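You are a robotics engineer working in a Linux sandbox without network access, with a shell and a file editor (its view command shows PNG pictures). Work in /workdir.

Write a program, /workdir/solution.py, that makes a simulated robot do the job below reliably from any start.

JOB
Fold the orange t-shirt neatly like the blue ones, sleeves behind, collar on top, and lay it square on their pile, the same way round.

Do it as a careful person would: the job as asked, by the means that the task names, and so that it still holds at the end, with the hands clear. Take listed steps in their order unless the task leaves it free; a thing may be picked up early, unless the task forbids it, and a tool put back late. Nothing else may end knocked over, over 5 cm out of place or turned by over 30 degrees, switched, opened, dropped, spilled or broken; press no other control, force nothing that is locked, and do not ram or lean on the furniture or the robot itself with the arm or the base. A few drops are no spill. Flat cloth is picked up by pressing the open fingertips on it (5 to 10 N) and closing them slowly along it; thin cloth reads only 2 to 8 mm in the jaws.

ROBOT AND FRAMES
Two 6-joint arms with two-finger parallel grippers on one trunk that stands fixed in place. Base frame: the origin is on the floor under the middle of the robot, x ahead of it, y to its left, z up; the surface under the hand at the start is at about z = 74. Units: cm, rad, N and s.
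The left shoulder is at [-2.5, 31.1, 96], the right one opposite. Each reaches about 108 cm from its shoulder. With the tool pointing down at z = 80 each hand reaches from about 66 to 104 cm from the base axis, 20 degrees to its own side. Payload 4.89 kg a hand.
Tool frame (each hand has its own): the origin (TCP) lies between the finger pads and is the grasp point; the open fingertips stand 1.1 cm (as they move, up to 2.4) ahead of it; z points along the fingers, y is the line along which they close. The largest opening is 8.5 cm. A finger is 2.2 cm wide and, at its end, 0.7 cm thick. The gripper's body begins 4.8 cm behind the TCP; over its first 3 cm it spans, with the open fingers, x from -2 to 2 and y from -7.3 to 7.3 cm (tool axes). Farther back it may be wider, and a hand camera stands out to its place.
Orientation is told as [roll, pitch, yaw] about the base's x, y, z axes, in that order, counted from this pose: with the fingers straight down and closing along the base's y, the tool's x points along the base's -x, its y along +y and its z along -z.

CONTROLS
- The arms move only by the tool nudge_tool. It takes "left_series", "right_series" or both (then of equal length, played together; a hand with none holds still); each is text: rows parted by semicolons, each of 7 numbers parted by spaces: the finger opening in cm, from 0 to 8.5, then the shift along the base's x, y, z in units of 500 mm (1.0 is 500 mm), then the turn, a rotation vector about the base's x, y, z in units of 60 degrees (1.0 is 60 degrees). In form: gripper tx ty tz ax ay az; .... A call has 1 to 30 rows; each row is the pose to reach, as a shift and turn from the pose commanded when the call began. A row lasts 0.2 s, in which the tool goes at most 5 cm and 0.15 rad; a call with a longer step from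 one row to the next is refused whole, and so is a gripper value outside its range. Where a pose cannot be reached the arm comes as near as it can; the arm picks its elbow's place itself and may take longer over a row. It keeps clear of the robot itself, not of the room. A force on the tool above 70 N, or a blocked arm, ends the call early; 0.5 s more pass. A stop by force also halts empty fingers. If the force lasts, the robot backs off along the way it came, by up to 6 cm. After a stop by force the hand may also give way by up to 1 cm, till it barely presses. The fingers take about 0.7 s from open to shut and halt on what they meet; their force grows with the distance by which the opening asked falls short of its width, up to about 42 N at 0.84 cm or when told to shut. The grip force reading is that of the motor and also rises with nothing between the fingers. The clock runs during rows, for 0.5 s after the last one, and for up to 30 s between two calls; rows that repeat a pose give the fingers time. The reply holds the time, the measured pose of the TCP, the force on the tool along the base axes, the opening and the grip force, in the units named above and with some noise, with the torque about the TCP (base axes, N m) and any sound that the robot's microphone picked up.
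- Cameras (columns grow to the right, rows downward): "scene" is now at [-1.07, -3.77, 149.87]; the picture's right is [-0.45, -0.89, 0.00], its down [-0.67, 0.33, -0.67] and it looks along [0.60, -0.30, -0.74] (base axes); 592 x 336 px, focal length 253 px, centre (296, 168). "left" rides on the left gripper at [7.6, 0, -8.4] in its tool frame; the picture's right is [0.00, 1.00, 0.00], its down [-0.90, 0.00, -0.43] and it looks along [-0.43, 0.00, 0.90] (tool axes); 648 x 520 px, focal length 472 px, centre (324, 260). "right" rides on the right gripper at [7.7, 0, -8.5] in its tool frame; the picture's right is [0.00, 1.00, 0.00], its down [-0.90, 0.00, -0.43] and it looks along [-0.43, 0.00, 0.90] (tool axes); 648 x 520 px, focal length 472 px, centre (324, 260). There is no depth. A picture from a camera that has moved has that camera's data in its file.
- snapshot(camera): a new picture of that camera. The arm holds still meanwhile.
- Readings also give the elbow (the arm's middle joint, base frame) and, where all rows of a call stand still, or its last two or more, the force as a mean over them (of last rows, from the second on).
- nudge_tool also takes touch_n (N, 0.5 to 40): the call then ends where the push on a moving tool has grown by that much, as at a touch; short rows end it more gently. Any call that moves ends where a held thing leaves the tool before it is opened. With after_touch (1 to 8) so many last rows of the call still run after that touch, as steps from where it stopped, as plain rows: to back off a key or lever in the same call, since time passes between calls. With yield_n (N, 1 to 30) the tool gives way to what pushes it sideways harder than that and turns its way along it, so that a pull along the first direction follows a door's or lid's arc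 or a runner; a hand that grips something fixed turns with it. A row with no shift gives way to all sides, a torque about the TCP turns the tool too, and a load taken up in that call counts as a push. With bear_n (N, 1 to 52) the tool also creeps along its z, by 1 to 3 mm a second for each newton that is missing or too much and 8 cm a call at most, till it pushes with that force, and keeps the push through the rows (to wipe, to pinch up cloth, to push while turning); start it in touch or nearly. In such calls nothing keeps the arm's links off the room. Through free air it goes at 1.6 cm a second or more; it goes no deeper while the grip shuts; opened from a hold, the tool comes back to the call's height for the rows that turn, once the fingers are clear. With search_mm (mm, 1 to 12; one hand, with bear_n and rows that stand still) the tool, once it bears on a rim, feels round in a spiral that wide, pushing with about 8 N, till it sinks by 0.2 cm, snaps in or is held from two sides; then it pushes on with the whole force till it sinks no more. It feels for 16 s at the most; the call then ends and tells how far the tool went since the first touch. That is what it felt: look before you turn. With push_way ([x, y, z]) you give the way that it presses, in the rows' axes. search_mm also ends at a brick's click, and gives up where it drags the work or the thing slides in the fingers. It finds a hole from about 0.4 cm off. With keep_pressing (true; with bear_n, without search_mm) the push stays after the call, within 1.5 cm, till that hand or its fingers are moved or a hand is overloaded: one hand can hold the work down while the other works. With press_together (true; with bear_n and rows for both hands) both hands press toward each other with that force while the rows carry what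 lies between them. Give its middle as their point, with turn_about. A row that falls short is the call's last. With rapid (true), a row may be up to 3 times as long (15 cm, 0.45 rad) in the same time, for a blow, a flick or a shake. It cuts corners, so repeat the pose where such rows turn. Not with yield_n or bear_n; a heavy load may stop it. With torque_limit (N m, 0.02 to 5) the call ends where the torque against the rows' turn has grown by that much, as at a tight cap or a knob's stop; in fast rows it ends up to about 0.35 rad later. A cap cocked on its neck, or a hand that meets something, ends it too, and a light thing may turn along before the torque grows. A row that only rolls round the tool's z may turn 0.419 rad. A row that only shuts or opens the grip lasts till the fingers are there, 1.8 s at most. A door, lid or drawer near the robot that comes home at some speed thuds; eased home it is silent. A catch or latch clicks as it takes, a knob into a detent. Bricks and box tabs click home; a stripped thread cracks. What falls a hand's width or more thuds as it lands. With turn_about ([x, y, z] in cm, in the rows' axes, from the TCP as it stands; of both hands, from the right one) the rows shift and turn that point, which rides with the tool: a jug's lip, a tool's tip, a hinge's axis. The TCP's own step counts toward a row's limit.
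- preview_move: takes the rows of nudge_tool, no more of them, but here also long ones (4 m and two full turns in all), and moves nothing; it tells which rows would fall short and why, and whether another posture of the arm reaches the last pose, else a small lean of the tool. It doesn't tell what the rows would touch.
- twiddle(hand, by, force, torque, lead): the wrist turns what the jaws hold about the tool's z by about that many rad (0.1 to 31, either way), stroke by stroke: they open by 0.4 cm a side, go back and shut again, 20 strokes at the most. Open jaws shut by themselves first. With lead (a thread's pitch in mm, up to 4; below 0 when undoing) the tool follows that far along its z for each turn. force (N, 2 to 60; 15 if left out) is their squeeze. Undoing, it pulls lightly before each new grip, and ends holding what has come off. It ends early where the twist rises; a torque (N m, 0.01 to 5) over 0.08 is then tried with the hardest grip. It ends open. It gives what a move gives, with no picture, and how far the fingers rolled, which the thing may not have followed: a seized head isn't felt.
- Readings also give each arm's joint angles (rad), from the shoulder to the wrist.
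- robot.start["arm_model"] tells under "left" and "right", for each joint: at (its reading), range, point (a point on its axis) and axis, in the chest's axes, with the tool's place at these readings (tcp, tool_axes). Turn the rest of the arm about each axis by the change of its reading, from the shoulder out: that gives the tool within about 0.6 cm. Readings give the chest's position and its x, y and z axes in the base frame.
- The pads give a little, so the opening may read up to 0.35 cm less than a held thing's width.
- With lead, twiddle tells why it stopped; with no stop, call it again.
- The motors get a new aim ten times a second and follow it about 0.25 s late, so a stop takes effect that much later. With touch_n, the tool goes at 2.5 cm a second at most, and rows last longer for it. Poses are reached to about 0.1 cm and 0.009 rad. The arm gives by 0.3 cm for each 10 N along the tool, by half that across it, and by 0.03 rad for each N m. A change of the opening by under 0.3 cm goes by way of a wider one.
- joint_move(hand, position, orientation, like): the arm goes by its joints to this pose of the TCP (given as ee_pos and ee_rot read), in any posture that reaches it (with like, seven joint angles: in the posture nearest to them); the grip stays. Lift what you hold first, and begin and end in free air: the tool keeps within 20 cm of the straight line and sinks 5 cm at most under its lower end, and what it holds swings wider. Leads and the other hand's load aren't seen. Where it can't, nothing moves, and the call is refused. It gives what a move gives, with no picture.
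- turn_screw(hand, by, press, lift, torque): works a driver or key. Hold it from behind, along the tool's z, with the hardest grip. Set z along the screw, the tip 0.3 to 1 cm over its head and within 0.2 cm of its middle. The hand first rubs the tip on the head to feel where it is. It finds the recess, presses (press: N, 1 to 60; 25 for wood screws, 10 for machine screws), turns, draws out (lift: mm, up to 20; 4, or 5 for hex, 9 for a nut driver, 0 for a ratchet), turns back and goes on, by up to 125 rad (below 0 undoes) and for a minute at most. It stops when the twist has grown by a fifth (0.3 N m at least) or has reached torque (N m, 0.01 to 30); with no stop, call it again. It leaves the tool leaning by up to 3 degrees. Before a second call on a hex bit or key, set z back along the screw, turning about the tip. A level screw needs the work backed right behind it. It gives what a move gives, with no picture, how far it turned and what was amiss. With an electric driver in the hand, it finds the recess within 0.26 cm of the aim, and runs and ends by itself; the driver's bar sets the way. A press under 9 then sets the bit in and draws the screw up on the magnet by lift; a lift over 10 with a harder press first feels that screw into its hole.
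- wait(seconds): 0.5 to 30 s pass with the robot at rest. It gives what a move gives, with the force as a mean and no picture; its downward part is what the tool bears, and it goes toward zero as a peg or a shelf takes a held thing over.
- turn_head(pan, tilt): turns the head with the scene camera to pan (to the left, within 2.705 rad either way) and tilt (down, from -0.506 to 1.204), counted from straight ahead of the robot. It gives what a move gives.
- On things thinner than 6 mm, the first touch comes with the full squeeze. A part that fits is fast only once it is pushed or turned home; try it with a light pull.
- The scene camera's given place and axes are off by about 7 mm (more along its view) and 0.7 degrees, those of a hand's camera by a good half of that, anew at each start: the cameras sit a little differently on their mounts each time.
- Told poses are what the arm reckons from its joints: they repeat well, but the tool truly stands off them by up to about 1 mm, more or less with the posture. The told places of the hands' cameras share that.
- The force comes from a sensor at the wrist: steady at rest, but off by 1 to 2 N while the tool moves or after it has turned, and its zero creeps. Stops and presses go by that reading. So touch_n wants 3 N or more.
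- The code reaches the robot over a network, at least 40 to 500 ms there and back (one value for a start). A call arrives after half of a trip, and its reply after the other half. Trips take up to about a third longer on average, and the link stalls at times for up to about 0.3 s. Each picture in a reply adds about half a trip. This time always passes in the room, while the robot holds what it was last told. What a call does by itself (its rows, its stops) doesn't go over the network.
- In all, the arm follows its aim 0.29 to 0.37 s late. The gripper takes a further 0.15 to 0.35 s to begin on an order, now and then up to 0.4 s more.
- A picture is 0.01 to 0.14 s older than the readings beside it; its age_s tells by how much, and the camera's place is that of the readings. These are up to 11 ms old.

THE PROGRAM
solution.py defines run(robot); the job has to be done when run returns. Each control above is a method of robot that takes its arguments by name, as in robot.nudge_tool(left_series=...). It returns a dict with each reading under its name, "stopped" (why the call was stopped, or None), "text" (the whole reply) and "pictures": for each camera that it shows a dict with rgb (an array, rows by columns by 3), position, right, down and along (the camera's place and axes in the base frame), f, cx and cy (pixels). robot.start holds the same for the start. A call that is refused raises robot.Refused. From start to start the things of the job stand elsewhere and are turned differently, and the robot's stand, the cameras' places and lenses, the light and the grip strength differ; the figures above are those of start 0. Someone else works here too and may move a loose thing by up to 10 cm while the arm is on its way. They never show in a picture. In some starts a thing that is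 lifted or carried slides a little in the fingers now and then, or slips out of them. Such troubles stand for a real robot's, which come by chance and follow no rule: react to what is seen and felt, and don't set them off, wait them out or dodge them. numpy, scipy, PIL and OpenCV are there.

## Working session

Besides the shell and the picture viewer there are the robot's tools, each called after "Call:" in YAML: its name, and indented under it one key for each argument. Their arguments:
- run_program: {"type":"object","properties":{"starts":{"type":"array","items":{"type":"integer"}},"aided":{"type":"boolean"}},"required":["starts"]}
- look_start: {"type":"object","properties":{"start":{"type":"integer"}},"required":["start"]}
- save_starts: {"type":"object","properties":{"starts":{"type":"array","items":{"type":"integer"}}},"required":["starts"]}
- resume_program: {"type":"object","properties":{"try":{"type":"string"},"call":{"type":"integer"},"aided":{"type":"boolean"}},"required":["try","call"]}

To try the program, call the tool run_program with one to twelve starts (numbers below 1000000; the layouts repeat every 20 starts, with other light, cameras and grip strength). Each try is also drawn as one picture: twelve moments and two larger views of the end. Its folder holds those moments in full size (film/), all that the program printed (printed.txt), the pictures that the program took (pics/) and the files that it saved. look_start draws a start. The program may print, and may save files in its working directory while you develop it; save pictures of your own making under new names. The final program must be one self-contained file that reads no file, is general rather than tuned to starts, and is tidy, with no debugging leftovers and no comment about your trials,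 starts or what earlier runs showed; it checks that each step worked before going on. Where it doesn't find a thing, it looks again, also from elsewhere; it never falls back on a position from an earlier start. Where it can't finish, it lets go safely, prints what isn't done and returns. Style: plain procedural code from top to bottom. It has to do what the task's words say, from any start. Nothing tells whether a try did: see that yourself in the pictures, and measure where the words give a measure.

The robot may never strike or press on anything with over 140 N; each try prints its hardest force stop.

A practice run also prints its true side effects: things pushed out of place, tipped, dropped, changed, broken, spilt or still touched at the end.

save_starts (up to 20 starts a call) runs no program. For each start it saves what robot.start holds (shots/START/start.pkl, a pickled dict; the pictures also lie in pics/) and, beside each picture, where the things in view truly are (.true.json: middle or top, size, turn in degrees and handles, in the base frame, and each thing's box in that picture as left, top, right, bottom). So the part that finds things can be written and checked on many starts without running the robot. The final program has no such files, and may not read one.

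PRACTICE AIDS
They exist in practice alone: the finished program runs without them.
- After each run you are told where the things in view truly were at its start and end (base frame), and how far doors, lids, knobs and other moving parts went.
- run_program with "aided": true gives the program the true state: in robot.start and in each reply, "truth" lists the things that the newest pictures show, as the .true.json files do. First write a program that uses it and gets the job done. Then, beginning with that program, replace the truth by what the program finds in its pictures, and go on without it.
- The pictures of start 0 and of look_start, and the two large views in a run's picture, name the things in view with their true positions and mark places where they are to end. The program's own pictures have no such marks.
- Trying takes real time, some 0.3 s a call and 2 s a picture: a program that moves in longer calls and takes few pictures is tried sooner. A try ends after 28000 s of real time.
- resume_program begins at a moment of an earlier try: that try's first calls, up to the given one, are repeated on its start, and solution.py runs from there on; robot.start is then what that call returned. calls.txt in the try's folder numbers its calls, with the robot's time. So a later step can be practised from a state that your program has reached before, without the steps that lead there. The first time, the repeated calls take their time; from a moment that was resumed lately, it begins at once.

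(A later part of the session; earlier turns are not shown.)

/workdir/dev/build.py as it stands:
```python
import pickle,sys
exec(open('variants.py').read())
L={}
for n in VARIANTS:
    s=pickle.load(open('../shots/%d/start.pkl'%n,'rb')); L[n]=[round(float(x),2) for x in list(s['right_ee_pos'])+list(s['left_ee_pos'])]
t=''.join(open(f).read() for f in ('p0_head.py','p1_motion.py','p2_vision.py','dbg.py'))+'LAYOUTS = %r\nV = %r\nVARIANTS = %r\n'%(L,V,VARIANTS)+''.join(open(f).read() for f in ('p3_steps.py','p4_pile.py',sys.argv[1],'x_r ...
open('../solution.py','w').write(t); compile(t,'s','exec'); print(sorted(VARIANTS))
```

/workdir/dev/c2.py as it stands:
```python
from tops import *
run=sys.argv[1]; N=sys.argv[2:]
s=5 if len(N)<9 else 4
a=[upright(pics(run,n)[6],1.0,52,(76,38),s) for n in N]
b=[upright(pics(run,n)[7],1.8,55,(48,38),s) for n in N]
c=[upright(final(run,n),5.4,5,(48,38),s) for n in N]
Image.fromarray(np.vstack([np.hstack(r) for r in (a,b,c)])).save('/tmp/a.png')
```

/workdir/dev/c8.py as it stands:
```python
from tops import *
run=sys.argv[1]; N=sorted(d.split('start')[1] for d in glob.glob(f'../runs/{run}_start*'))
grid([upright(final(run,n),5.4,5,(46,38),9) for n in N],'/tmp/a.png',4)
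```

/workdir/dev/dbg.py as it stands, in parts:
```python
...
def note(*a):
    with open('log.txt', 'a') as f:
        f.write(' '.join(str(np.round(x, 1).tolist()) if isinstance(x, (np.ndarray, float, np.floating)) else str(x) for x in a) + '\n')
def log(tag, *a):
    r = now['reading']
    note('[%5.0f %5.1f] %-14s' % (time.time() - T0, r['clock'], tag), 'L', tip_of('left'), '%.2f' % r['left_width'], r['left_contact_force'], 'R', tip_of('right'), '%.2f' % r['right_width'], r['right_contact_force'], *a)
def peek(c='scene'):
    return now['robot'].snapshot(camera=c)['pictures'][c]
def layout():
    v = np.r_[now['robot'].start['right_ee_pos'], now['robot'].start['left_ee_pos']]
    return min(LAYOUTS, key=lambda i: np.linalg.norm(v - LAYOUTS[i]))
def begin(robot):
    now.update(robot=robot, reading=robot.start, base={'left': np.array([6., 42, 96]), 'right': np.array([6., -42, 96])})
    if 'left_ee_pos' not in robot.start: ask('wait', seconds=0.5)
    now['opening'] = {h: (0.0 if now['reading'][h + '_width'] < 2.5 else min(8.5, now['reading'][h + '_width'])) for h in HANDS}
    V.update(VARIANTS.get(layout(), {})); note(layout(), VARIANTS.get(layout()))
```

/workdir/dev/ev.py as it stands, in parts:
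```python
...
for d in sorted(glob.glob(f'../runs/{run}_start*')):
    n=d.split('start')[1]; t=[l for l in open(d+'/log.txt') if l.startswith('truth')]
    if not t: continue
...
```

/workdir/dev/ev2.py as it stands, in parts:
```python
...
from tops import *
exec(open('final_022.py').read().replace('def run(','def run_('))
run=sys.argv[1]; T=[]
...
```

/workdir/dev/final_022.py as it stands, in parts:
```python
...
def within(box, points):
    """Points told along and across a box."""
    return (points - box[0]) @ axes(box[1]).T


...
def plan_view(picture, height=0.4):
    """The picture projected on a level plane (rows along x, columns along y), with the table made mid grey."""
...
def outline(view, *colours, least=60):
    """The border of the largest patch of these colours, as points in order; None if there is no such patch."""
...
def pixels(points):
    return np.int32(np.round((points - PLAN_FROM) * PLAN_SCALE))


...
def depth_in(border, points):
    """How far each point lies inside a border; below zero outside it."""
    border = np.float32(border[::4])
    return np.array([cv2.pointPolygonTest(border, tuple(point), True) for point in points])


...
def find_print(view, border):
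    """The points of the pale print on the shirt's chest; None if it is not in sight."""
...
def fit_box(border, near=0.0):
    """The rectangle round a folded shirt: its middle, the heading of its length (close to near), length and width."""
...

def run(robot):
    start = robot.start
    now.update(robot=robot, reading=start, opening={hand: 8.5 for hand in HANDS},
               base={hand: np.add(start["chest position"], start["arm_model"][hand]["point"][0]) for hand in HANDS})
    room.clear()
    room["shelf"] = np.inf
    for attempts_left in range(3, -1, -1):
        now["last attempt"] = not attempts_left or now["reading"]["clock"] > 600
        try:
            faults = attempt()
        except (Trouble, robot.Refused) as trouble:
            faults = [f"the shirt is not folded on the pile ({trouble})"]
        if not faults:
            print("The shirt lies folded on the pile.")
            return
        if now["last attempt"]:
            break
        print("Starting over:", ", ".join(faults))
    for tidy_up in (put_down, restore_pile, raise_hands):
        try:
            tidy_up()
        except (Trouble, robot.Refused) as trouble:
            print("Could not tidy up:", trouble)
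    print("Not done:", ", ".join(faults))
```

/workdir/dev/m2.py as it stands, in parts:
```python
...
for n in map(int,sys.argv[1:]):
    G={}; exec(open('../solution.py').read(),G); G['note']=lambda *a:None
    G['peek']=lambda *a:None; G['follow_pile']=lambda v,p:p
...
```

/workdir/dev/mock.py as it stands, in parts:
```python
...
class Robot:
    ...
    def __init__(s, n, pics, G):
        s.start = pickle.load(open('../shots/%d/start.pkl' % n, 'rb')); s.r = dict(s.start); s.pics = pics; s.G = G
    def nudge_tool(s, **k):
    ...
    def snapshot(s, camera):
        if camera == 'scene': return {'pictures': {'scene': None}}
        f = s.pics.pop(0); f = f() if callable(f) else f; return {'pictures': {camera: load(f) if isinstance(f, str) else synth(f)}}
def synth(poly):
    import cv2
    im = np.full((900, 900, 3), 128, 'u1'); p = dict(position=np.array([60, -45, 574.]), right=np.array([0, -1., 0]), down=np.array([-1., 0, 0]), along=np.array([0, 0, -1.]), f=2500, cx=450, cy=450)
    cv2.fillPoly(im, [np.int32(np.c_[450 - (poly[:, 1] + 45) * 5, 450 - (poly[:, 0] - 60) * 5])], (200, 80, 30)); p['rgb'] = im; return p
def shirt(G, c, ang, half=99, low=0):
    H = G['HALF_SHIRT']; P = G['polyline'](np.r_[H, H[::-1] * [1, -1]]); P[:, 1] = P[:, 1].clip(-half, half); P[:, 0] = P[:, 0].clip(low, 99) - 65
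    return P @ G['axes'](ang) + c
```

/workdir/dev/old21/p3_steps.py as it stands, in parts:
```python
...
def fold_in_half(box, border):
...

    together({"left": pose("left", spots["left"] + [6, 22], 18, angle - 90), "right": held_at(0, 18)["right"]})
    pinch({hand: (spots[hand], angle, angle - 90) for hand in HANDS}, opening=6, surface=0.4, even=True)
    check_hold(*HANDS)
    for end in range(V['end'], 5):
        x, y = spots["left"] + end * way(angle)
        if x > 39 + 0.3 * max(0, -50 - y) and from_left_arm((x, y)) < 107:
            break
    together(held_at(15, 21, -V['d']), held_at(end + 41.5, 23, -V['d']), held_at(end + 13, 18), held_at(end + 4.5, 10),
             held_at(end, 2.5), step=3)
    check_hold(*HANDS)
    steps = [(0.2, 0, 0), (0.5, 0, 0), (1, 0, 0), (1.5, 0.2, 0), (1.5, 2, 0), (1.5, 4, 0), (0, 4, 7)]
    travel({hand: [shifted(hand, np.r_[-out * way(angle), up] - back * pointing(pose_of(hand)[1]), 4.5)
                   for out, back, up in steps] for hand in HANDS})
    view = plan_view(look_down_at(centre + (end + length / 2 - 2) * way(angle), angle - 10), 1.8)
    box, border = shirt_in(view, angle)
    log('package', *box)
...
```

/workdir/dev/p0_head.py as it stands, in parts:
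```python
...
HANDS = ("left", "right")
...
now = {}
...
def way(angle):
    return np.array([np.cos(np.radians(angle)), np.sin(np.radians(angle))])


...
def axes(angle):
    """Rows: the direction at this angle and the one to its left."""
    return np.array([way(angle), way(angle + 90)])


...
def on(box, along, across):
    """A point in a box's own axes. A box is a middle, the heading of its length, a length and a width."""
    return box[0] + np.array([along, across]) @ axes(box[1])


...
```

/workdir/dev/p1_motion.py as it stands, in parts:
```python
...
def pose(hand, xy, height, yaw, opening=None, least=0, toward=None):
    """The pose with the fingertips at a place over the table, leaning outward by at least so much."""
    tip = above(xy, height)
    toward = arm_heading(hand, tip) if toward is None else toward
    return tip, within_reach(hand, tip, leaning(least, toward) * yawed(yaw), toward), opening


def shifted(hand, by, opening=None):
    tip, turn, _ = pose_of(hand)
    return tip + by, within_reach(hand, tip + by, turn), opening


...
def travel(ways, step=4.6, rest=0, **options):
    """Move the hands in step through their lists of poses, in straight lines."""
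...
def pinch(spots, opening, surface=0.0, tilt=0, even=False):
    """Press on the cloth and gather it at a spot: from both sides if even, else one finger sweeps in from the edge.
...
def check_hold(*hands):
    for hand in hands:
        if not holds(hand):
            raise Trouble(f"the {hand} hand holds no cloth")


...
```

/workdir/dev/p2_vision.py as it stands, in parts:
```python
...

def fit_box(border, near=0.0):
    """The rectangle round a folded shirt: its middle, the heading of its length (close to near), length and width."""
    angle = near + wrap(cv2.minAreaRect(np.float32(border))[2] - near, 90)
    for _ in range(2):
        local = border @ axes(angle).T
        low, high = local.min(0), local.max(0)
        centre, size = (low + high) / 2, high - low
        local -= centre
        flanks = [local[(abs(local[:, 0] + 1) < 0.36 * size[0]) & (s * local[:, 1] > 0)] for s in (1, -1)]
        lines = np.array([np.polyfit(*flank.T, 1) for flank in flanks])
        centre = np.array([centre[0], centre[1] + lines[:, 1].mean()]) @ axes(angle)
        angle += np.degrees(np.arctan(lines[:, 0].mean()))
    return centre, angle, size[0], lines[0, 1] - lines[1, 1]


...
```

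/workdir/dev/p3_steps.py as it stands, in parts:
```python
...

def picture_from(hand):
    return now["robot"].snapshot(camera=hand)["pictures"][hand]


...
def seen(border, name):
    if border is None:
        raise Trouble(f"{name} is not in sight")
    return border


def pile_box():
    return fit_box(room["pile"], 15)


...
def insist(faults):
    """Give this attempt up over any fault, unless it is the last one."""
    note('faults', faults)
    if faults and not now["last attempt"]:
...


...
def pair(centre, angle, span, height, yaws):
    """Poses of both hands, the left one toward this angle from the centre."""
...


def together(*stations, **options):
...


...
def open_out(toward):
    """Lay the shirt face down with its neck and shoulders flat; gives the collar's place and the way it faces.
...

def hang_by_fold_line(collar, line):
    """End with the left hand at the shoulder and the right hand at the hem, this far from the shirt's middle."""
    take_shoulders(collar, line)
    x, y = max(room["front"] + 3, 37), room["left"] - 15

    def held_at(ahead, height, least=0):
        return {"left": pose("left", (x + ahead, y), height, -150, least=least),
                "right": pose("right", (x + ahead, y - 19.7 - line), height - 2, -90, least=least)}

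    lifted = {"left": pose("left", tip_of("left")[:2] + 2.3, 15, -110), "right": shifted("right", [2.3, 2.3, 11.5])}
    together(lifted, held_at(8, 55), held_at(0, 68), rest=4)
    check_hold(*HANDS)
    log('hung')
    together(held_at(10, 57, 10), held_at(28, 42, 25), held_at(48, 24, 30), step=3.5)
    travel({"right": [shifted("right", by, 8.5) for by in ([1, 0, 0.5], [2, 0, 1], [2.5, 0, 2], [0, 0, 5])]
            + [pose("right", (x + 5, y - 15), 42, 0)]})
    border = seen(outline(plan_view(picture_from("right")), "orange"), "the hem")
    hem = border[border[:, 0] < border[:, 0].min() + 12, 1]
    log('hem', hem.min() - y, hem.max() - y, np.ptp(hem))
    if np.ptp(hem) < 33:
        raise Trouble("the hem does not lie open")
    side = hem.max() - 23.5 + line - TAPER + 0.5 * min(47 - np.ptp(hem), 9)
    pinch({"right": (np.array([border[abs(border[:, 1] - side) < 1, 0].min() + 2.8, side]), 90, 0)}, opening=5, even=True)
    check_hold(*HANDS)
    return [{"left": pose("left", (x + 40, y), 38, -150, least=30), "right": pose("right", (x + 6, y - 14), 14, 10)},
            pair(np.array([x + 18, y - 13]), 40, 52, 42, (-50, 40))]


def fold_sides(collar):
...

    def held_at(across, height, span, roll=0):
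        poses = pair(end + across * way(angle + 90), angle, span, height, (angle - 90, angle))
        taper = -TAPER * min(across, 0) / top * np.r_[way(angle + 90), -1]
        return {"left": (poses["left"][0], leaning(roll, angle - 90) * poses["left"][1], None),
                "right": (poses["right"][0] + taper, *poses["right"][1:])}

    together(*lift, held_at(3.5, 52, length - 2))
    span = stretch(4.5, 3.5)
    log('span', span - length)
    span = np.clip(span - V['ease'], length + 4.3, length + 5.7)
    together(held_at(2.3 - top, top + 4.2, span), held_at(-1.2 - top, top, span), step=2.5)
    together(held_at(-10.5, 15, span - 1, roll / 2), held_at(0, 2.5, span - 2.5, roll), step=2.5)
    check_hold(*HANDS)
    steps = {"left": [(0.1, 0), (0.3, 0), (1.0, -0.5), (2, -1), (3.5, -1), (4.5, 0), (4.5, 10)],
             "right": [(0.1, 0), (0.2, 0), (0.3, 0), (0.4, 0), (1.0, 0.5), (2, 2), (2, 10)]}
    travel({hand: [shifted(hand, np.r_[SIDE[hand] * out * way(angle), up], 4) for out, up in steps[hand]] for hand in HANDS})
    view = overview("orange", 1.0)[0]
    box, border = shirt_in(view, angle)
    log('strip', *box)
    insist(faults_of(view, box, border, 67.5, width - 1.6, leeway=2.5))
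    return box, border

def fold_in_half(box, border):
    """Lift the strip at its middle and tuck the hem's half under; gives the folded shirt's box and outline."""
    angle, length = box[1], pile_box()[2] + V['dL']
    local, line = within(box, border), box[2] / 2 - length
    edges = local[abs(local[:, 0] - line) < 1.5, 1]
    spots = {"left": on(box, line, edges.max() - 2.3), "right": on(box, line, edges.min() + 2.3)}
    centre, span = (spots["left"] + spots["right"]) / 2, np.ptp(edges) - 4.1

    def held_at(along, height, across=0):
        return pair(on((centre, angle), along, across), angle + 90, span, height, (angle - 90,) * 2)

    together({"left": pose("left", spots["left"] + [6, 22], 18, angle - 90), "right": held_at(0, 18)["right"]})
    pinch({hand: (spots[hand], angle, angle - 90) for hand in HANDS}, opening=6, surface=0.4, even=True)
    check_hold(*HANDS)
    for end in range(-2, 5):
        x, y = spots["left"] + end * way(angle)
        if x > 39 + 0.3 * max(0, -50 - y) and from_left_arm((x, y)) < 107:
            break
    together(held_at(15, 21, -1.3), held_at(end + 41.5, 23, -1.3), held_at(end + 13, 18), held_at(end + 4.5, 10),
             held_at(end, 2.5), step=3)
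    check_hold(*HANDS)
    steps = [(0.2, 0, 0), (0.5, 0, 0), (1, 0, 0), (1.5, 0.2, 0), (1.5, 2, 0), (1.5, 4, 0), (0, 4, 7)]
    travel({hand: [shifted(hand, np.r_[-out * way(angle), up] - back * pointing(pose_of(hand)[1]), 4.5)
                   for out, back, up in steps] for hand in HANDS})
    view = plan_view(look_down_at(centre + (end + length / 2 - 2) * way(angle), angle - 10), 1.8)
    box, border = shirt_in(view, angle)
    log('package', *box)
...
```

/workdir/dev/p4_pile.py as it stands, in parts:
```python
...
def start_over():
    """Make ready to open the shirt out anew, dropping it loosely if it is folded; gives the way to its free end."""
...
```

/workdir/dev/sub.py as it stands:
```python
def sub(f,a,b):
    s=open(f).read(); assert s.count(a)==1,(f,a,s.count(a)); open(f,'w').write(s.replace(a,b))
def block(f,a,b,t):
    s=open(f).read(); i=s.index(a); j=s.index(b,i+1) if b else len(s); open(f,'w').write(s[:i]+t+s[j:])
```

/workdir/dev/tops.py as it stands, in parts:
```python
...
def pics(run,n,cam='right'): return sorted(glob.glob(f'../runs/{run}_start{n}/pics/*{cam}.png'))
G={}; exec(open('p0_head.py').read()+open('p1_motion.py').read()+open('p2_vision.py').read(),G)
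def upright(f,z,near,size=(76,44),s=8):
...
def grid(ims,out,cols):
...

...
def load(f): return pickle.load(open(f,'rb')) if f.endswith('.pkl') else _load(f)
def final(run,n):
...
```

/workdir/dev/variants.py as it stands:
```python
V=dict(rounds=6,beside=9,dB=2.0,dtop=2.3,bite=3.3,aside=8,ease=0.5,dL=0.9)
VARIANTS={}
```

View /tmp/a.png

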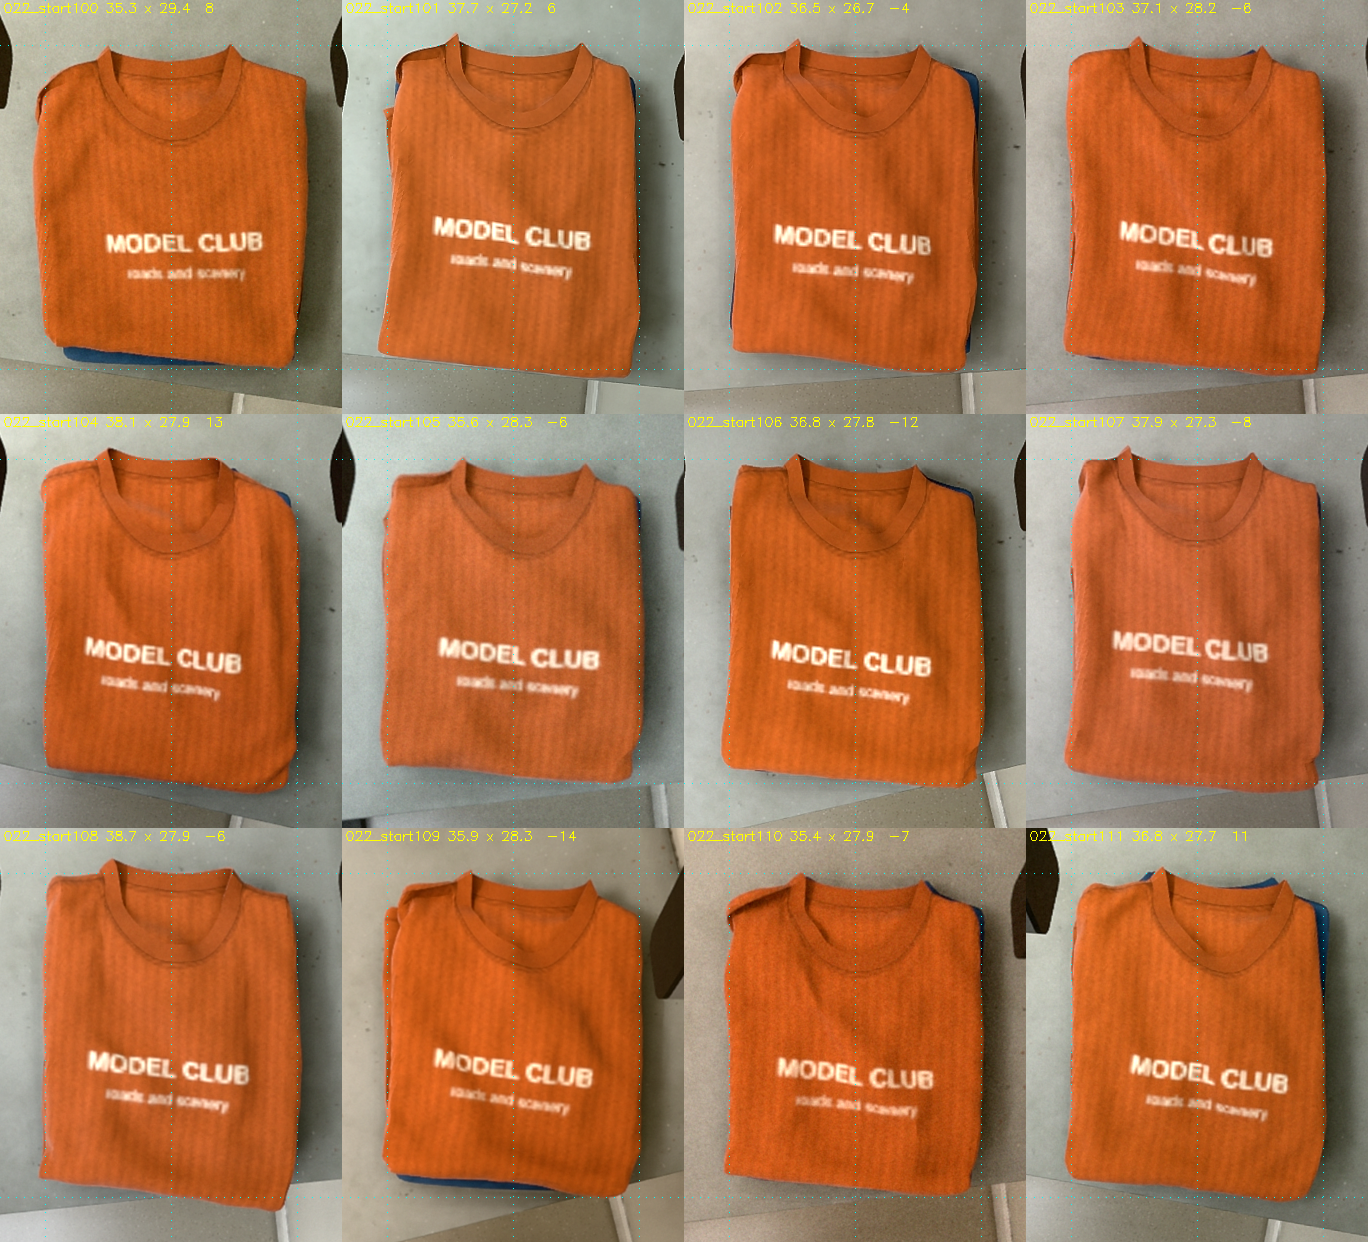

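```bash
cd /workdir/dev; cat > sh.py <<'E'
from tops import *
exec(open('final_022.py').read().replace('def run(','def run_('))
def meas(f,z,near):
    v=plan_view(load(f),z); b=outline(v,'orange'); box=fit_box(b,near); l=within(box,b); p=within(box,find_print(v,b))
    e=l[(l[:,0]<0)&(abs(l[:,1])<box[3]/2-3)]; k=np.polyfit(e[:,1],e[:,0],1)
    tl=l[(l[:,1]>3)][:,0].max(); tr=l[(l[:,1]<-3)][:,0].max(); nk=l[(abs(l[:,1])<3)&(l[:,0]>0),0].mean()
    fl=[np.polyfit(*l[(abs(l[:,0]-(nk-17))<12)&(s*l[:,1]>8)].T,1) for s in (1,-1)]
    return [box[1],box[2],nk-k[1],box[3],np.degrees(k[0]),np.degrees(np.polyfit(p[:,1],p[:,0],1)[0]),np.degrees((tl-tr)/14),np.degrees(fl[0][0]),np.degrees(fl[1][0])]
T=[]
for run in sys.argv[1:]:
  for d in sorted(glob.glob(f'../runs/{run}_start*')):
    n=d.split('start')[1]; P=pics(run,n)
    if len(P)<10: continue
    T.append(meas(P[6],1,52)+meas(P[7],1.8,55)+meas(final(run,n),5.2,0)); t=T[-1]
    print('%3s'%n,' |'.join(' '.join('%5.1f'%x for x in t[i:i+9]) for i in (0,9,18)))
print('    '+' |'.join([' head   len   mid   wid  near print collr  left right']*3))
for nm,t in (('avg',np.mean(T,0)),('sd ',np.std(T,0))): print(nm,' |'.join(' '.join('%5.1f'%x for x in t[i:i+9]) for i in (0,9,18)))
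E
python3 sh.py 021 022
cat > ov.py <<'E'
from tops import *
exec(open('final_022.py').read().replace('def run(','def run_('))
R=[]
for d in sorted(glob.glob(f'../runs/021_start*')):
    n=d.split('start')[1]; t=[l for l in open(d+'/log.txt') if l.startswith('truth')]
    if not t: continue
    T=eval(t[-1][6:]); o=[x for x in T if 'orange' in x['name']][0]; p=load(final('021',n))
    R.append([depth_in(outline(plan_view(p,c[2]-74),'orange'),[np.array(c[:2])])[0] for c in o['corners']+[o['neck']]]+[c[2]-74 for c in o['corners']]); print(n,np.round(R[-1],1))
print(np.mean(R,0).round(2))
E
python3 ov.py; python3 c2.py 022 100 101 105 108 110 111
```

```text
 40  54.5  68.9  66.6  24.2   4.7   2.0   0.7   3.8   3.5 | 57.6  36.1  33.9  25.1   3.6   3.0   3.7  -1.8   2.1 |  4.8  37.1  34.0  25.7   6.1   7.2   5.5  -0.9   1.1
 44  50.2  68.5  66.0  25.3   1.1   1.7  -0.7   1.8   2.6 | 54.3  36.8  34.4  26.7   3.0   3.5   3.6  -1.4   2.2 |  7.8  38.0  34.9  27.2   7.2   7.3   5.0  -1.1   2.2
 45  50.1  68.9  66.0  25.0  -3.4   1.7   0.2   3.4   3.8 | 55.0  37.0  34.3  26.4   4.6   4.6   4.5  -1.4   2.8 |-13.8  37.6  35.0  26.6   6.4   7.0   4.2  -1.6   3.1
 46  55.5  68.6  67.2  24.9  -3.3   2.4   1.3   4.8   3.9 | 58.7  36.6  34.8  26.4   3.5   2.9   3.1  -1.9   2.5 |-13.3  37.1  35.2  27.1   5.7   6.8   1.8  -1.2   1.4
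 48  49.4  68.6  66.8  24.8  -0.6   0.4   0.2   4.3   3.6 | 49.5  36.7  35.1  26.7   2.0   1.1   1.3  -1.1   1.6 |-10.1  37.7  35.9  27.2   3.6   2.4   1.8   0.4   0.3
 50  52.3  69.2  67.1  25.5  -3.2  -0.9   0.2   4.9   4.0 | 53.3  36.5  34.6  27.1   2.3   0.7   3.4  -1.4   1.4 |-16.8  37.6  35.4  27.7   2.5   3.5   4.5  -0.7   1.6
 51  56.6  68.5  65.7  24.9  -4.7  -1.7  -1.0   3.5   2.3 | 57.5  35.2  34.1  27.9   0.9  -1.1  -0.7   4.6  -3.8 |  4.4  35.9  34.0  27.8   4.2   2.2   1.6   4.2  -3.5
 54  61.5  69.8  67.9  24.6   2.0   5.1   1.7  15.1   2.2 | 64.0  37.1  34.9  27.1   4.8   2.7   3.8  -0.6   0.7 | -0.1  38.6  36.0  28.1   7.8   8.1   4.0  -0.6   0.9
 55  62.7  69.7  67.7  26.0   3.5   1.8   1.5   2.0   2.4 | 64.8  35.9  34.1  28.1   2.9   2.6   0.8  -4.2   4.7 | -5.2  37.3  34.9  28.4   5.5   5.2   3.2  -4.6   5.6
 57  51.2  68.2  65.8  24.9   0.9   1.9  -0.7   2.7   2.5 | 52.9  35.4  33.6  26.3   1.1   1.0   0.3  -1.1   1.2 | -9.2  36.7  34.1  26.7   6.3   4.8   3.3  -0.0   0.7
 59  64.3  69.6  67.4  24.7  -4.3  -0.4  -3.6   6.9   3.3 | 66.9  34.8  33.2  26.9   4.1   2.0   0.4  -1.0   1.4 |  2.3  35.8  33.9  27.2   5.6   3.0   2.9  -2.2   3.0
100  55.0  70.3  65.8  26.5  -9.2  -4.2  -5.4   2.7   1.4 | 60.2  35.5  32.5  29.5   5.3  -1.4  -4.6   2.2  -2.5 |  8.2  35.6  32.8  29.6   6.0  -0.7  -1.8   1.9  -1.8
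101  51.1  67.8  65.1  25.9   1.4   2.2   2.6   1.7   2.5 | 54.4  36.9  34.2  26.9   3.5   3.8   2.0  -2.1   2.9 |  6.5  37.8  34.7  27.3   6.1   6.6   3.3  -0.2   1.7
102  59.2  69.4  66.2  25.3  -2.0   0.1  -3.2   1.8   2.6 | 62.5  35.9  33.4  26.6   4.9   2.5   1.3  -0.8   1.3 | -4.1  36.5  33.9  26.9   7.4   5.6   1.8   0.8   0.1
103  50.4  69.0  66.4  26.2   1.8   2.4   0.2   4.0   2.9 | 54.4  36.9  33.6  27.7   4.1   4.5   4.1  -0.2   0.7 | -5.6  37.4  34.2  28.3   5.6   8.0   5.1   0.4   0.4
104  48.1  68.2  66.1  26.0  -5.2   1.4   2.2   5.2   3.8 | 50.5  36.5  35.0  27.9   2.6   2.8   2.6  -0.1   1.6 | 12.7  38.2  35.7  28.0   7.5   5.9   3.8   0.4   0.3
105  51.3  68.1  64.0  26.3  -3.7   0.8  -0.8   2.2   0.7 | 53.5  34.6  32.5  28.3   2.0   1.9  -0.5  -0.3   0.2 | -5.6  35.6  33.1  28.4   5.5   5.1   2.7  -0.5   0.9
106  56.5  68.8  66.4  26.0  -0.3   1.3   2.2   3.3   3.2 | 58.3  35.8  33.6  27.7   2.3   3.7   4.0  -0.1   0.5 |-12.4  36.9  34.1  27.9   5.3   6.2   5.1  -1.5   2.4
107  50.2  68.1  65.9  25.8   0.3  -0.4  -0.1   3.7   2.6 | 53.1  36.8  34.6  27.1   0.6   2.4   1.3  -0.7   1.2 | -7.9  38.0  35.4  27.4   4.9   6.5   1.9   0.1   1.2
108  49.9  68.8  66.8  26.2  -2.4   0.9   0.5   3.1   2.8 | 52.2  37.5  34.9  27.8   5.5   3.1   3.9  -0.7   1.7 | -5.9  38.8  35.7  28.1   8.4   6.1   3.6  -0.4   1.4
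109  64.2  68.8  66.1  25.9  -0.0   2.2   2.1   0.9   2.4 | 65.2  34.2  32.4  27.5   2.3   3.3   0.6   0.6  -0.4 |-13.7  36.1  33.0  28.4   6.7   7.6   4.5   0.6  -0.3
110  51.8  69.0  66.4  26.2  -3.2   0.8  -0.8   3.8   0.7 | 54.0  34.7  32.7  28.0   2.1   3.9   2.8   1.8  -1.8 | -6.6  35.6  33.0  28.0   5.4   7.1   3.5   0.6  -0.1
111  59.0  68.7  66.3  25.5  -0.8   3.5   2.8   1.6   2.3 | 60.8  35.4  33.0  27.6   2.4   4.0   5.2  -0.8   1.3 | 10.6  36.9  34.0  27.8   6.6   7.3   5.5  -1.0   2.2
     head   len   mid   wid  near print collr  left right | head   len   mid   wid  near print collr  left right | head   len   mid   wid  near print collr  left right
avg  54.6  68.9  66.3  25.5  -1.3   1.1   0.1   3.8   2.7 | 57.1  36.0  33.9  27.3   3.1   2.5   2.0  -0.5   1.0 | -3.2  37.1  34.5  27.6   5.9   5.6   3.3  -0.3   1.1
sd    4.9   0.6   0.8   0.6   3.1   1.8   2.0   2.8   0.9 |  4.9   0.9   0.9   0.9   1.4   1.5   2.2   1.7   1.8 |  8.5   1.0   1.0   0.8   1.3   2.2   1.6   1.6   1.7
40 [-0.6 -0.8 -0.1  0.5  0.2  7.1  6.4  5.4  4.9]
44 [-0.4 -0.1 -0.4 -0.5 -0.6  6.5  5.9  4.9  5.2]
45 [-0.3 -0.7 -0.3  0.4 -0.4  5.6  4.8  5.2  4.8]
46 [-0.  -0.  -0.4 -0.6 -0.2  6.   4.2  5.6  5.8]
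48 [ 0.  -0.5 -0.5  0.1 -0.4  6.3  4.8  6.2  4.9]
50 [-0.3  0.3 -0.3 -0.6  0.3  5.5  4.5  5.2  5.1]
51 [-0.5 -0.8 -0.2  0.2  0.3  5.2  5.9  4.8  5.3]
54 [ 0.3  0.4  0.5 -0.1  0.4  5.5  3.7  4.7  6.9]
55 [-0.3  0.   0.   0.6 -0.2  6.2  4.   4.9  4.2]
57 [-0.6 -0.7 -0.3  0.3 -0.4  6.7  4.9  5.3  6.7]
59 [-0.4 -0.7 -0.2  0.1 -0.4  7.   6.   6.2  5.9]
[-0.27 -0.33 -0.2   0.02 -0.13  6.15  5.01  5.31  5.43]
```

View /tmp/a.png

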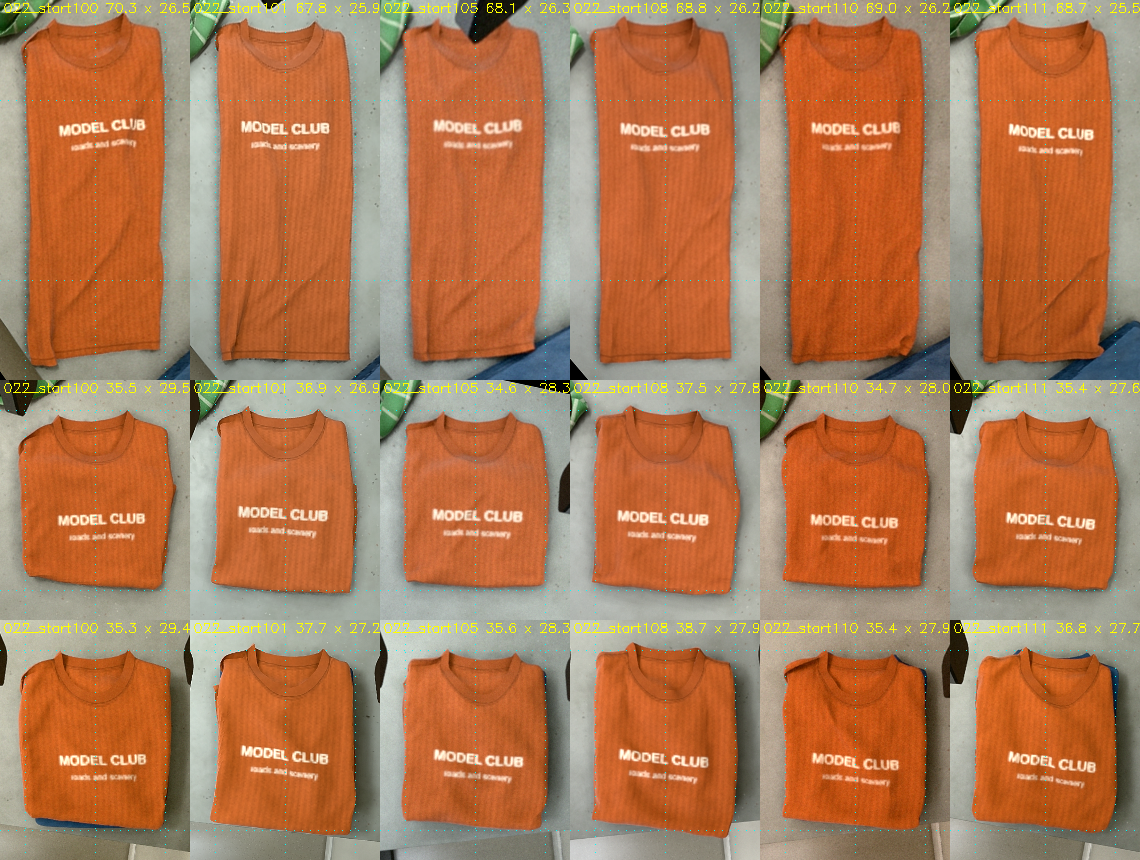

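View /workdir/runs/022_start108/film.png

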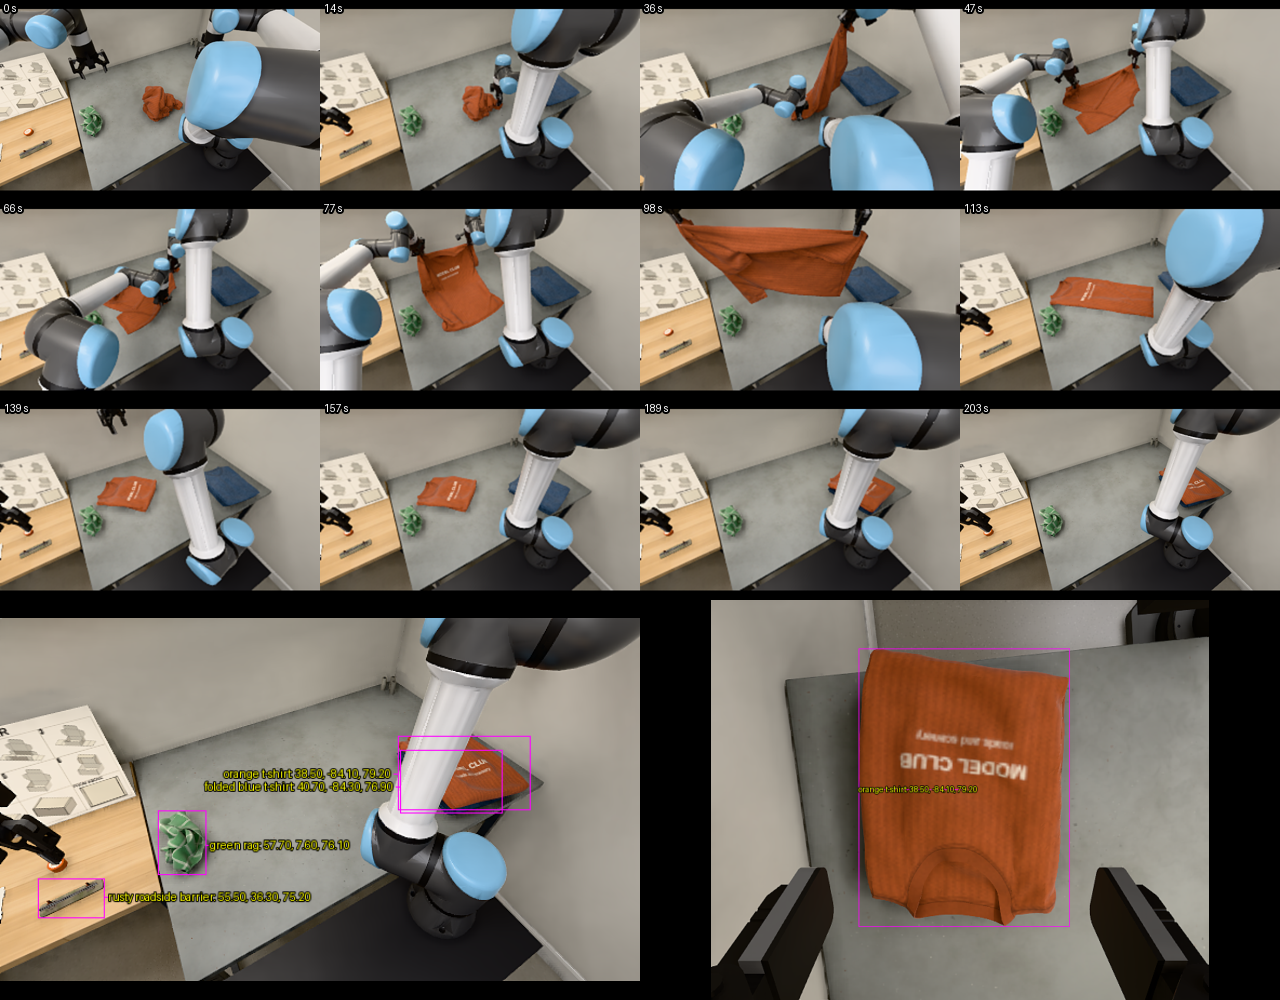

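```bash
cd /workdir/dev; cat c4.py; cat > c9.py <<'E'
from tops import *
exec(open('final_022.py').read().replace('def run(','def run_('))
run=sys.argv[1]; N=sorted(d.split('start')[1] for d in glob.glob(f'../runs/{run}_start*')); ims=[]
for n in N:
    v=plan_view(load(pics(run,n)[5])); border=outline(v,'orange'); hem=border[border[:,0]<border[:,0].min()+12,1]
    side=hem.max()-23.5+11.75-1.2+0.5*min(47-np.ptp(hem),9); s=np.array([border[abs(border[:,1]-side)<1,0].min()+2.8,side])
    im=np.uint8((v*1.25).clip(0,255)).copy(); r,c=pixels(s); cv2.circle(im,(int(c),int(r)),4,(0,255,255),-1)
    im=np.pad(im,((60,60),(0,0),(0,0)))[r:r+270,c-230:c+110][::-1,::-1].copy(); cv2.putText(im,f'{n} {np.ptp(hem):.1f}',(5,262),0,.5,(255,255,0)); ims.append(im)
grid(ims,'/tmp/a.png',4)
E
python3 c9.py 022
```

```text
from tops import *
import re
run=sys.argv[1]; ims=[]
for n in sys.argv[2:]:
    f=pics(run,n)[5]
    L=open(f'../runs/{run}_start{n}/log.txt').read().split('\n')
    i=[k for k,l in enumerate(L) if '] hem  ' in l][0]; m=re.search(r' L (\[.*?\]).* R (\[.*?\])',L[i+1] if 'pinch' in L[i+1] else L[i]); l,r=eval(m[1]),eval(m[2])
    s=7; cx,cy=int(r[0])+18,int(l[1])-12
    im=top(load(f),74.4,(cx+26,cx-26),(cy+28,cy-28),s); im=np.clip(im*(170/np.percentile(im[im.max(2)>45],80)),0,255).astype('u1')
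    for p in (r,l): cv2.circle(im,(int((cy+28-p[1])*s),int((cx+26-p[0])*s)),3,(0,255,255),-1)
    cv2.putText(im,str(n),(30,30),0,.7,(255,255,0),2); ims.append(im)
grid(ims,'/tmp/a.png',4)
```

View /tmp/a.png

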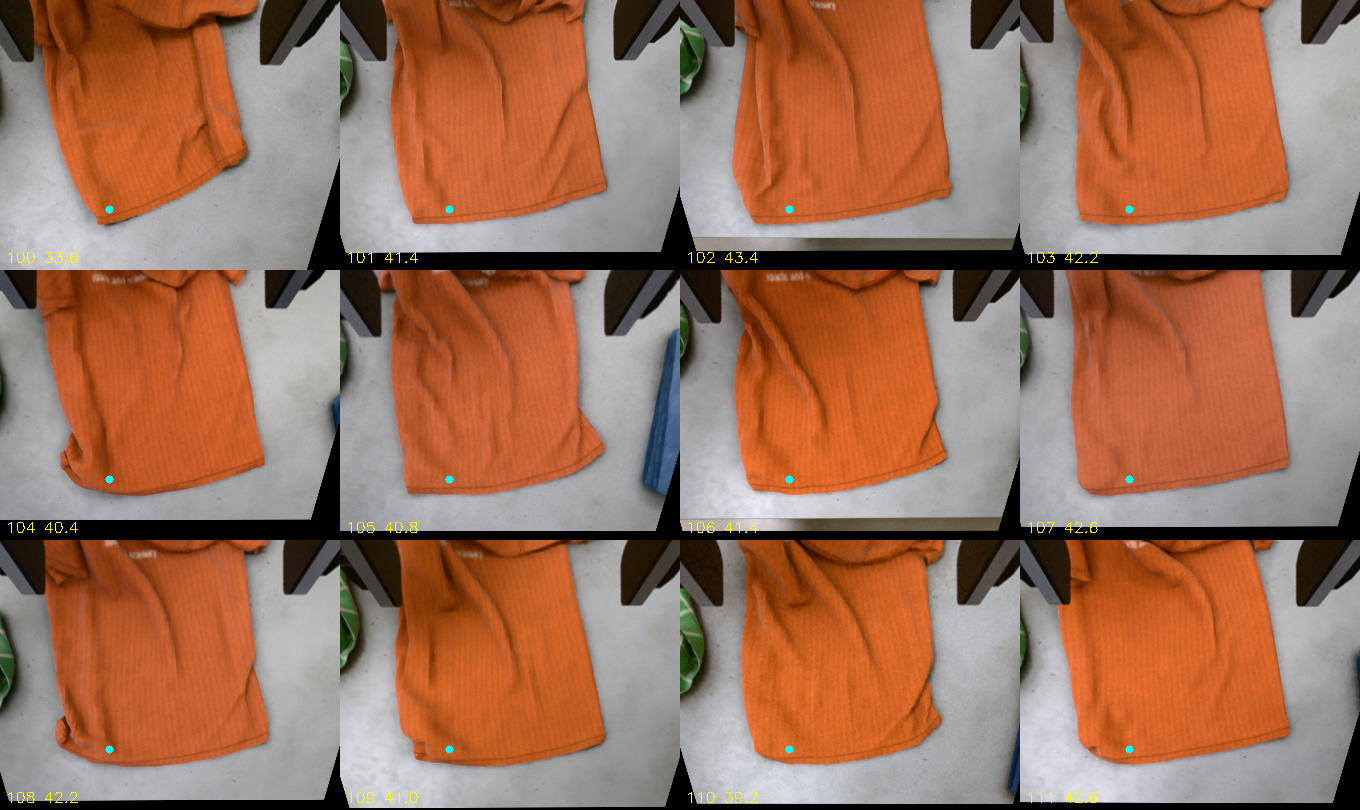

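```bash
cd /workdir/dev; mkdir -p old22; cp p?_*.py variants.py old22/; python3 - <<'E'
from sub import *
sub('p2_vision.py','''def fit_box(''','''def find_hem(border):
    """The edge nearest to the robot: its middle, the heading from it into the shirt, and its width."""
    angle = 0
    for _ in range(3):
        local = border @ axes(angle).T
        along, across = local[local[:, 0] < local[:, 0].min() + 12].T
        centre, width = (across.max() + across.min()) / 2, np.ptp(across)
        inner = abs(across - centre) < 0.35 * width
        slope, level = np.polyfit(across[inner] - centre, along[inner], 1)
        place, angle = np.array([level, centre]) @ axes(angle), angle - np.degrees(np.arctan(slope))
    return place, angle, width


def fit_box(''')
E
cat > h1.py <<'E'
from tops import *
exec(''.join(open(f).read() for f in ('p0_head.py','p1_motion.py','p2_vision.py')))
D=[]
for run in ('020','021','022'):
  for d in sorted(glob.glob(f'../runs/{run}_start*')):
    n=d.split('start')[1]
    if len(pics(run,n))<6: continue
    border=outline(plan_view(load(pics(run,n)[5])),'orange'); hem=border[border[:,0]<border[:,0].min()+12,1]
    side=hem.max()-23.5+11.75-1.2+0.5*min(47-np.ptp(hem),9); s=np.array([border[abs(border[:,1]-side)<1,0].min()+2.8,side])
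    h=find_hem(border); D.append(within(h,s)); print(run,n,'%.1f %.1f %.0f'%(np.ptp(hem),h[2],h[1]),D[-1].round(1),end=' | ')
print(np.median(D,0))
E
python3 h1.py
```

```text
020 40 40.8 40.9 5 [ 2.9 11.3] | 020 42 38.8 39.7 12 [ 4.  12.4] | 020 44 41.4 40.5 5 [ 3.  11.4] | 020 45 32.8 34.2 16 [ 3.7 10.6] | 020 46 39.4 39.7 3 [ 3.  10.8] | 020 47 40.8 40.7 14 [ 3.2 12.1] | 020 48 38.6 38.2 3 [ 3. 11.] | 020 49 40.0 41.9 7 [ 3.2 11.5] | 020 51 40.6 40.6 7 [ 3.2 11.3] | 020 53 43.8 43.4 8 [ 3.1 11.7] | 020 55 39.8 39.8 -0 [ 3.  10.5] | 020 56 41.0 42.0 11 [ 3.5 12.3] | 021 40 41.6 40.8 5 [ 3.1 11. ] | 021 44 41.8 40.7 7 [ 3.2 11.4] | 021 45 41.2 40.1 9 [ 3.1 11.6] | 021 46 39.8 39.8 5 [ 3.  11.1] | 021 48 37.8 37.7 4 [ 3.2 11.1] | 021 50 39.4 38.8 8 [ 3.5 11.4] | 021 51 40.6 41.7 11 [ 3.2 11.6] | 021 54 40.8 40.4 5 [ 3.1 10.9] | 021 55 39.6 38.6 7 [ 3.3 11.3] | 021 57 40.2 39.2 10 [ 3.6 11.7] | 021 59 40.2 40.3 7 [ 3.3 11.8] | 022 100 33.6 36.0 27 [ 3.7 14. ] | 022 101 41.4 40.5 10 [ 3.  11.5] | 022 102 43.4 42.9 8 [ 3.  11.6] | 022 103 42.2 42.4 7 [ 3. 11.] | 022 104 40.4 40.4 7 [ 3.2 10.9] | 022 105 40.8 40.4 9 [ 3.4 11.4] | 022 106 41.4 40.4 9 [ 3.3 11.5] | 022 107 42.6 42.5 8 [ 2.8 11.2] | 022 108 42.2 42.4 4 [ 3.2 10.8] | 022 109 41.0 40.6 4 [ 3.2 10.9] | 022 110 39.2 38.5 7 [ 3.3 11.5] | 022 111 42.6 41.8 9 [ 3.  11.3] | [ 3.18162342 11.35107583]
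```

```bash
cd /workdir/dev; python3 - <<'E'
from sub import *
import pickle
print([pickle.load(open('../shots/%d/start.pkl'%n,'rb'))['head pan, tilt'] for n in range(40,60)])
f='p3_steps.py'
block(f,'''    together(lifted, held_at(8, 55)''','''    return [{"left": pose("left", (x + 40''','''    for way_up in ([lifted, held_at(8, 55)], [held_at(25, 48, 20), held_at(8, 62)]):
        together(*way_up, held_at(0, V['hang']), rest=4)
        check_hold(*HANDS)
        log('hung'); peek()
        together(held_at(10, 57, 10), held_at(28, 42, 25), held_at(48, 24, 30), step=3.5)
        hem = hem_from("scene")
        if not V['relay']:
            break
    travel({"right": [shifted("right", by, 8.5) for by in ([1, 0, 0.5], [2, 0, 1], [2.5, 0, 2], [0, 0, 5])]
            + [pose("right", (x + 5, y - 15), 42, 0)]})
    hem = hem_from("right")
    insist(["the hem does not lie open"] * bool(hem[2] < 30))
    pinch({"right": (on(hem, 3.2, line + V['hs']), hem[1] + 85, 0)}, opening=5, even=True)
    check_hold(*HANDS)
''')
sub(f,'''def hang_by_fold_line(''','''def hem_from(camera):
    hem = find_hem(seen(outline(plan_view(picture_from(camera)), "orange"), "the hem"))
    log('hem', camera, *hem)
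    return hem


def hang_by_fold_line(''')
sub(f,'''def picture_from(hand):
    return now["robot"].snapshot(camera=hand)["pictures"][hand]''','''def picture_from(camera):
    return now["robot"].snapshot(camera=camera)["pictures"][camera]''')
sub(f,'''    def held_at(across, height, span, roll=0):
        poses = pair(end + across * way(angle + 90), angle,''','''    def held_at(across, height, span, roll=0):
        poses = pair(on((end, angle), -V['shear'] * roll / 40, across), angle,''')
sub(f,"(1.0, -0.5), (2, -1), (3.5, -1), (4.5, 0)","(1.0, -0.6 * V['sweep']), (2, -V['sweep']), (3.5, -V['sweep']), (V['far'], -V['sweep'] + 1)")
sub(f,"(4.5, 10)],","(V['far'], 10)],")
sub(f,'''    angle, length = box[1], pile_box()[2] + V['dL']
''','''    angle, length = box[1] + V['skew'], pile_box()[2] + V['dL']
    box = (box[0], angle, *box[2:])
''')
sub(f,"held_at(15, 21, -1.3), held_at(end + 41.5, 23, -1.3)","held_at(15, 21, -V['d']), held_at(end + 41.5, 23, -V['d'])")
import numpy as np
g=np.array([1,1,0,1,1,1,0,0,0,1,0]); PB=np.vstack([np.roll(g,i) for i in range(11)]+[g*0])
N=[40,42,45,48,52,53,54,55,56,57,58,59]; VAR={}
for n,r in zip(N,PB):
    VAR[n]=dict(skew=[0,3.5][r[0]],d=[1.3,2.6][r[1]],hs=[-0.4,1.1][r[2]],shear=[0,1.5][r[3]],sweep=[1,1.7][r[4]],far=[4.5,5.5][r[4]],hang=[68,73][r[5]])
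open('variants.py','w').write('V=dict(rounds=6,beside=9,dB=2.0,dtop=2.3,bite=3.3,aside=8,ease=0.5,dL=0.9,relay=1,again=1)\nVARIANTS=%r\n'%VAR)
open('build.py','w').write('''import pickle,sys
exec(open('variants.py').read())
L={}
for n in VARIANTS:
    s=pickle.load(open('../shots/%d/start.pkl'%n,'rb')); L[n]=[round(float(x),2) for x in list(s['right_ee_pos'])+list(s['left_ee_pos'])]
t=''.join(open(f).read() for f in ('p0_head.py','p1_motion.py','p2_vision.py','dbg.py'))+'LAYOUTS = %r\\nV = %r\\nVARIANTS = %r\\n'%(L,V,VARIANTS)+''.join(open(f).read() for f in ['p3_steps.py','p4_pile.py']+sys.argv[1:])
open('../solution.py','w').write(t); compile(t,'s','exec'); print(sorted(VARIANTS))
''')
block('dbg.py','def begin(',None,'''def choose_variant():
    V.update(VARIANTS.get(layout(), {})); return '%s %s' % (layout(), VARIANTS.get(layout()))
''')
open('x_full.py','w').write('''
real_attempt = attempt
def attempt():
    import pickle, traceback
    try:
        now['last attempt'] = True
        note('faults', real_attempt())
        r = now['robot'].snapshot(camera='right'); note('truth', r.get('truth'))
        pickle.dump(dict(r['pictures']['right']), open('final.pkl', 'wb'))
    except Exception as e:
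        note(traceback.format_exc()[-700:]); log('trouble'); peek()
    try:
        if V['again']:
            log('again'); V['rounds'] = 4
            open_out(start_over()); log('reopened')
    except Exception as e:
        note(traceback.format_exc()[-700:]); log('trouble'); peek()
    return []
''')
sub('mock.py',"        if camera == 'scene': return {'pictures': {'scene': None}}","        if camera == 'scene': return {'pictures': {'scene': synth(shirt(s.G, (105, -30), 2))}}")
sub('m2.py',"G['note']=lambda *a:None","G['note']=lambda *a:print(a[0][-300:]) if 'File' in str(a[0]) else None; G.get('V',{})['again']=0")
E
python3 build.py x_full.py; python3 m2.py 40 42 45 48 52 53 54 55 56 57 58 59 2>&1 | tail -40
```

```text
[[-0.539, 0.848], [-0.312, 0.941], [-0.503, 0.792], [-0.428, 0.883], [-0.45, 0.897], [-0.354, 0.857], [-0.415, 0.834], [-0.468, 0.798], [-0.576, 0.874], [-0.497, 0.824], [-0.417, 0.855], [-0.543, 0.833], [-0.562, 0.81], [-0.387, 0.829], [-0.466, 0.812], [-0.567, 0.771], [-0.431, 0.906], [-0.412, 0.908], [-0.618, 0.833], [-0.866, 0.653]]
[40, 42, 45, 48, 52, 53, 54, 55, 56, 57, 58, 59]
40 The shirt lies folded on the pile.
42 The shirt lies folded on the pile.
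45 The shirt lies folded on the pile.
48 The shirt lies folded on the pile.
52 The shirt lies folded on the pile.
53 The shirt lies folded on the pile.
54 The shirt lies folded on the pile.
55 The shirt lies folded on the pile.
56 The shirt lies folded on the pile.
57 The shirt lies folded on the pile.
58 The shirt lies folded on the pile.
59 The shirt lies folded on the pile.
```

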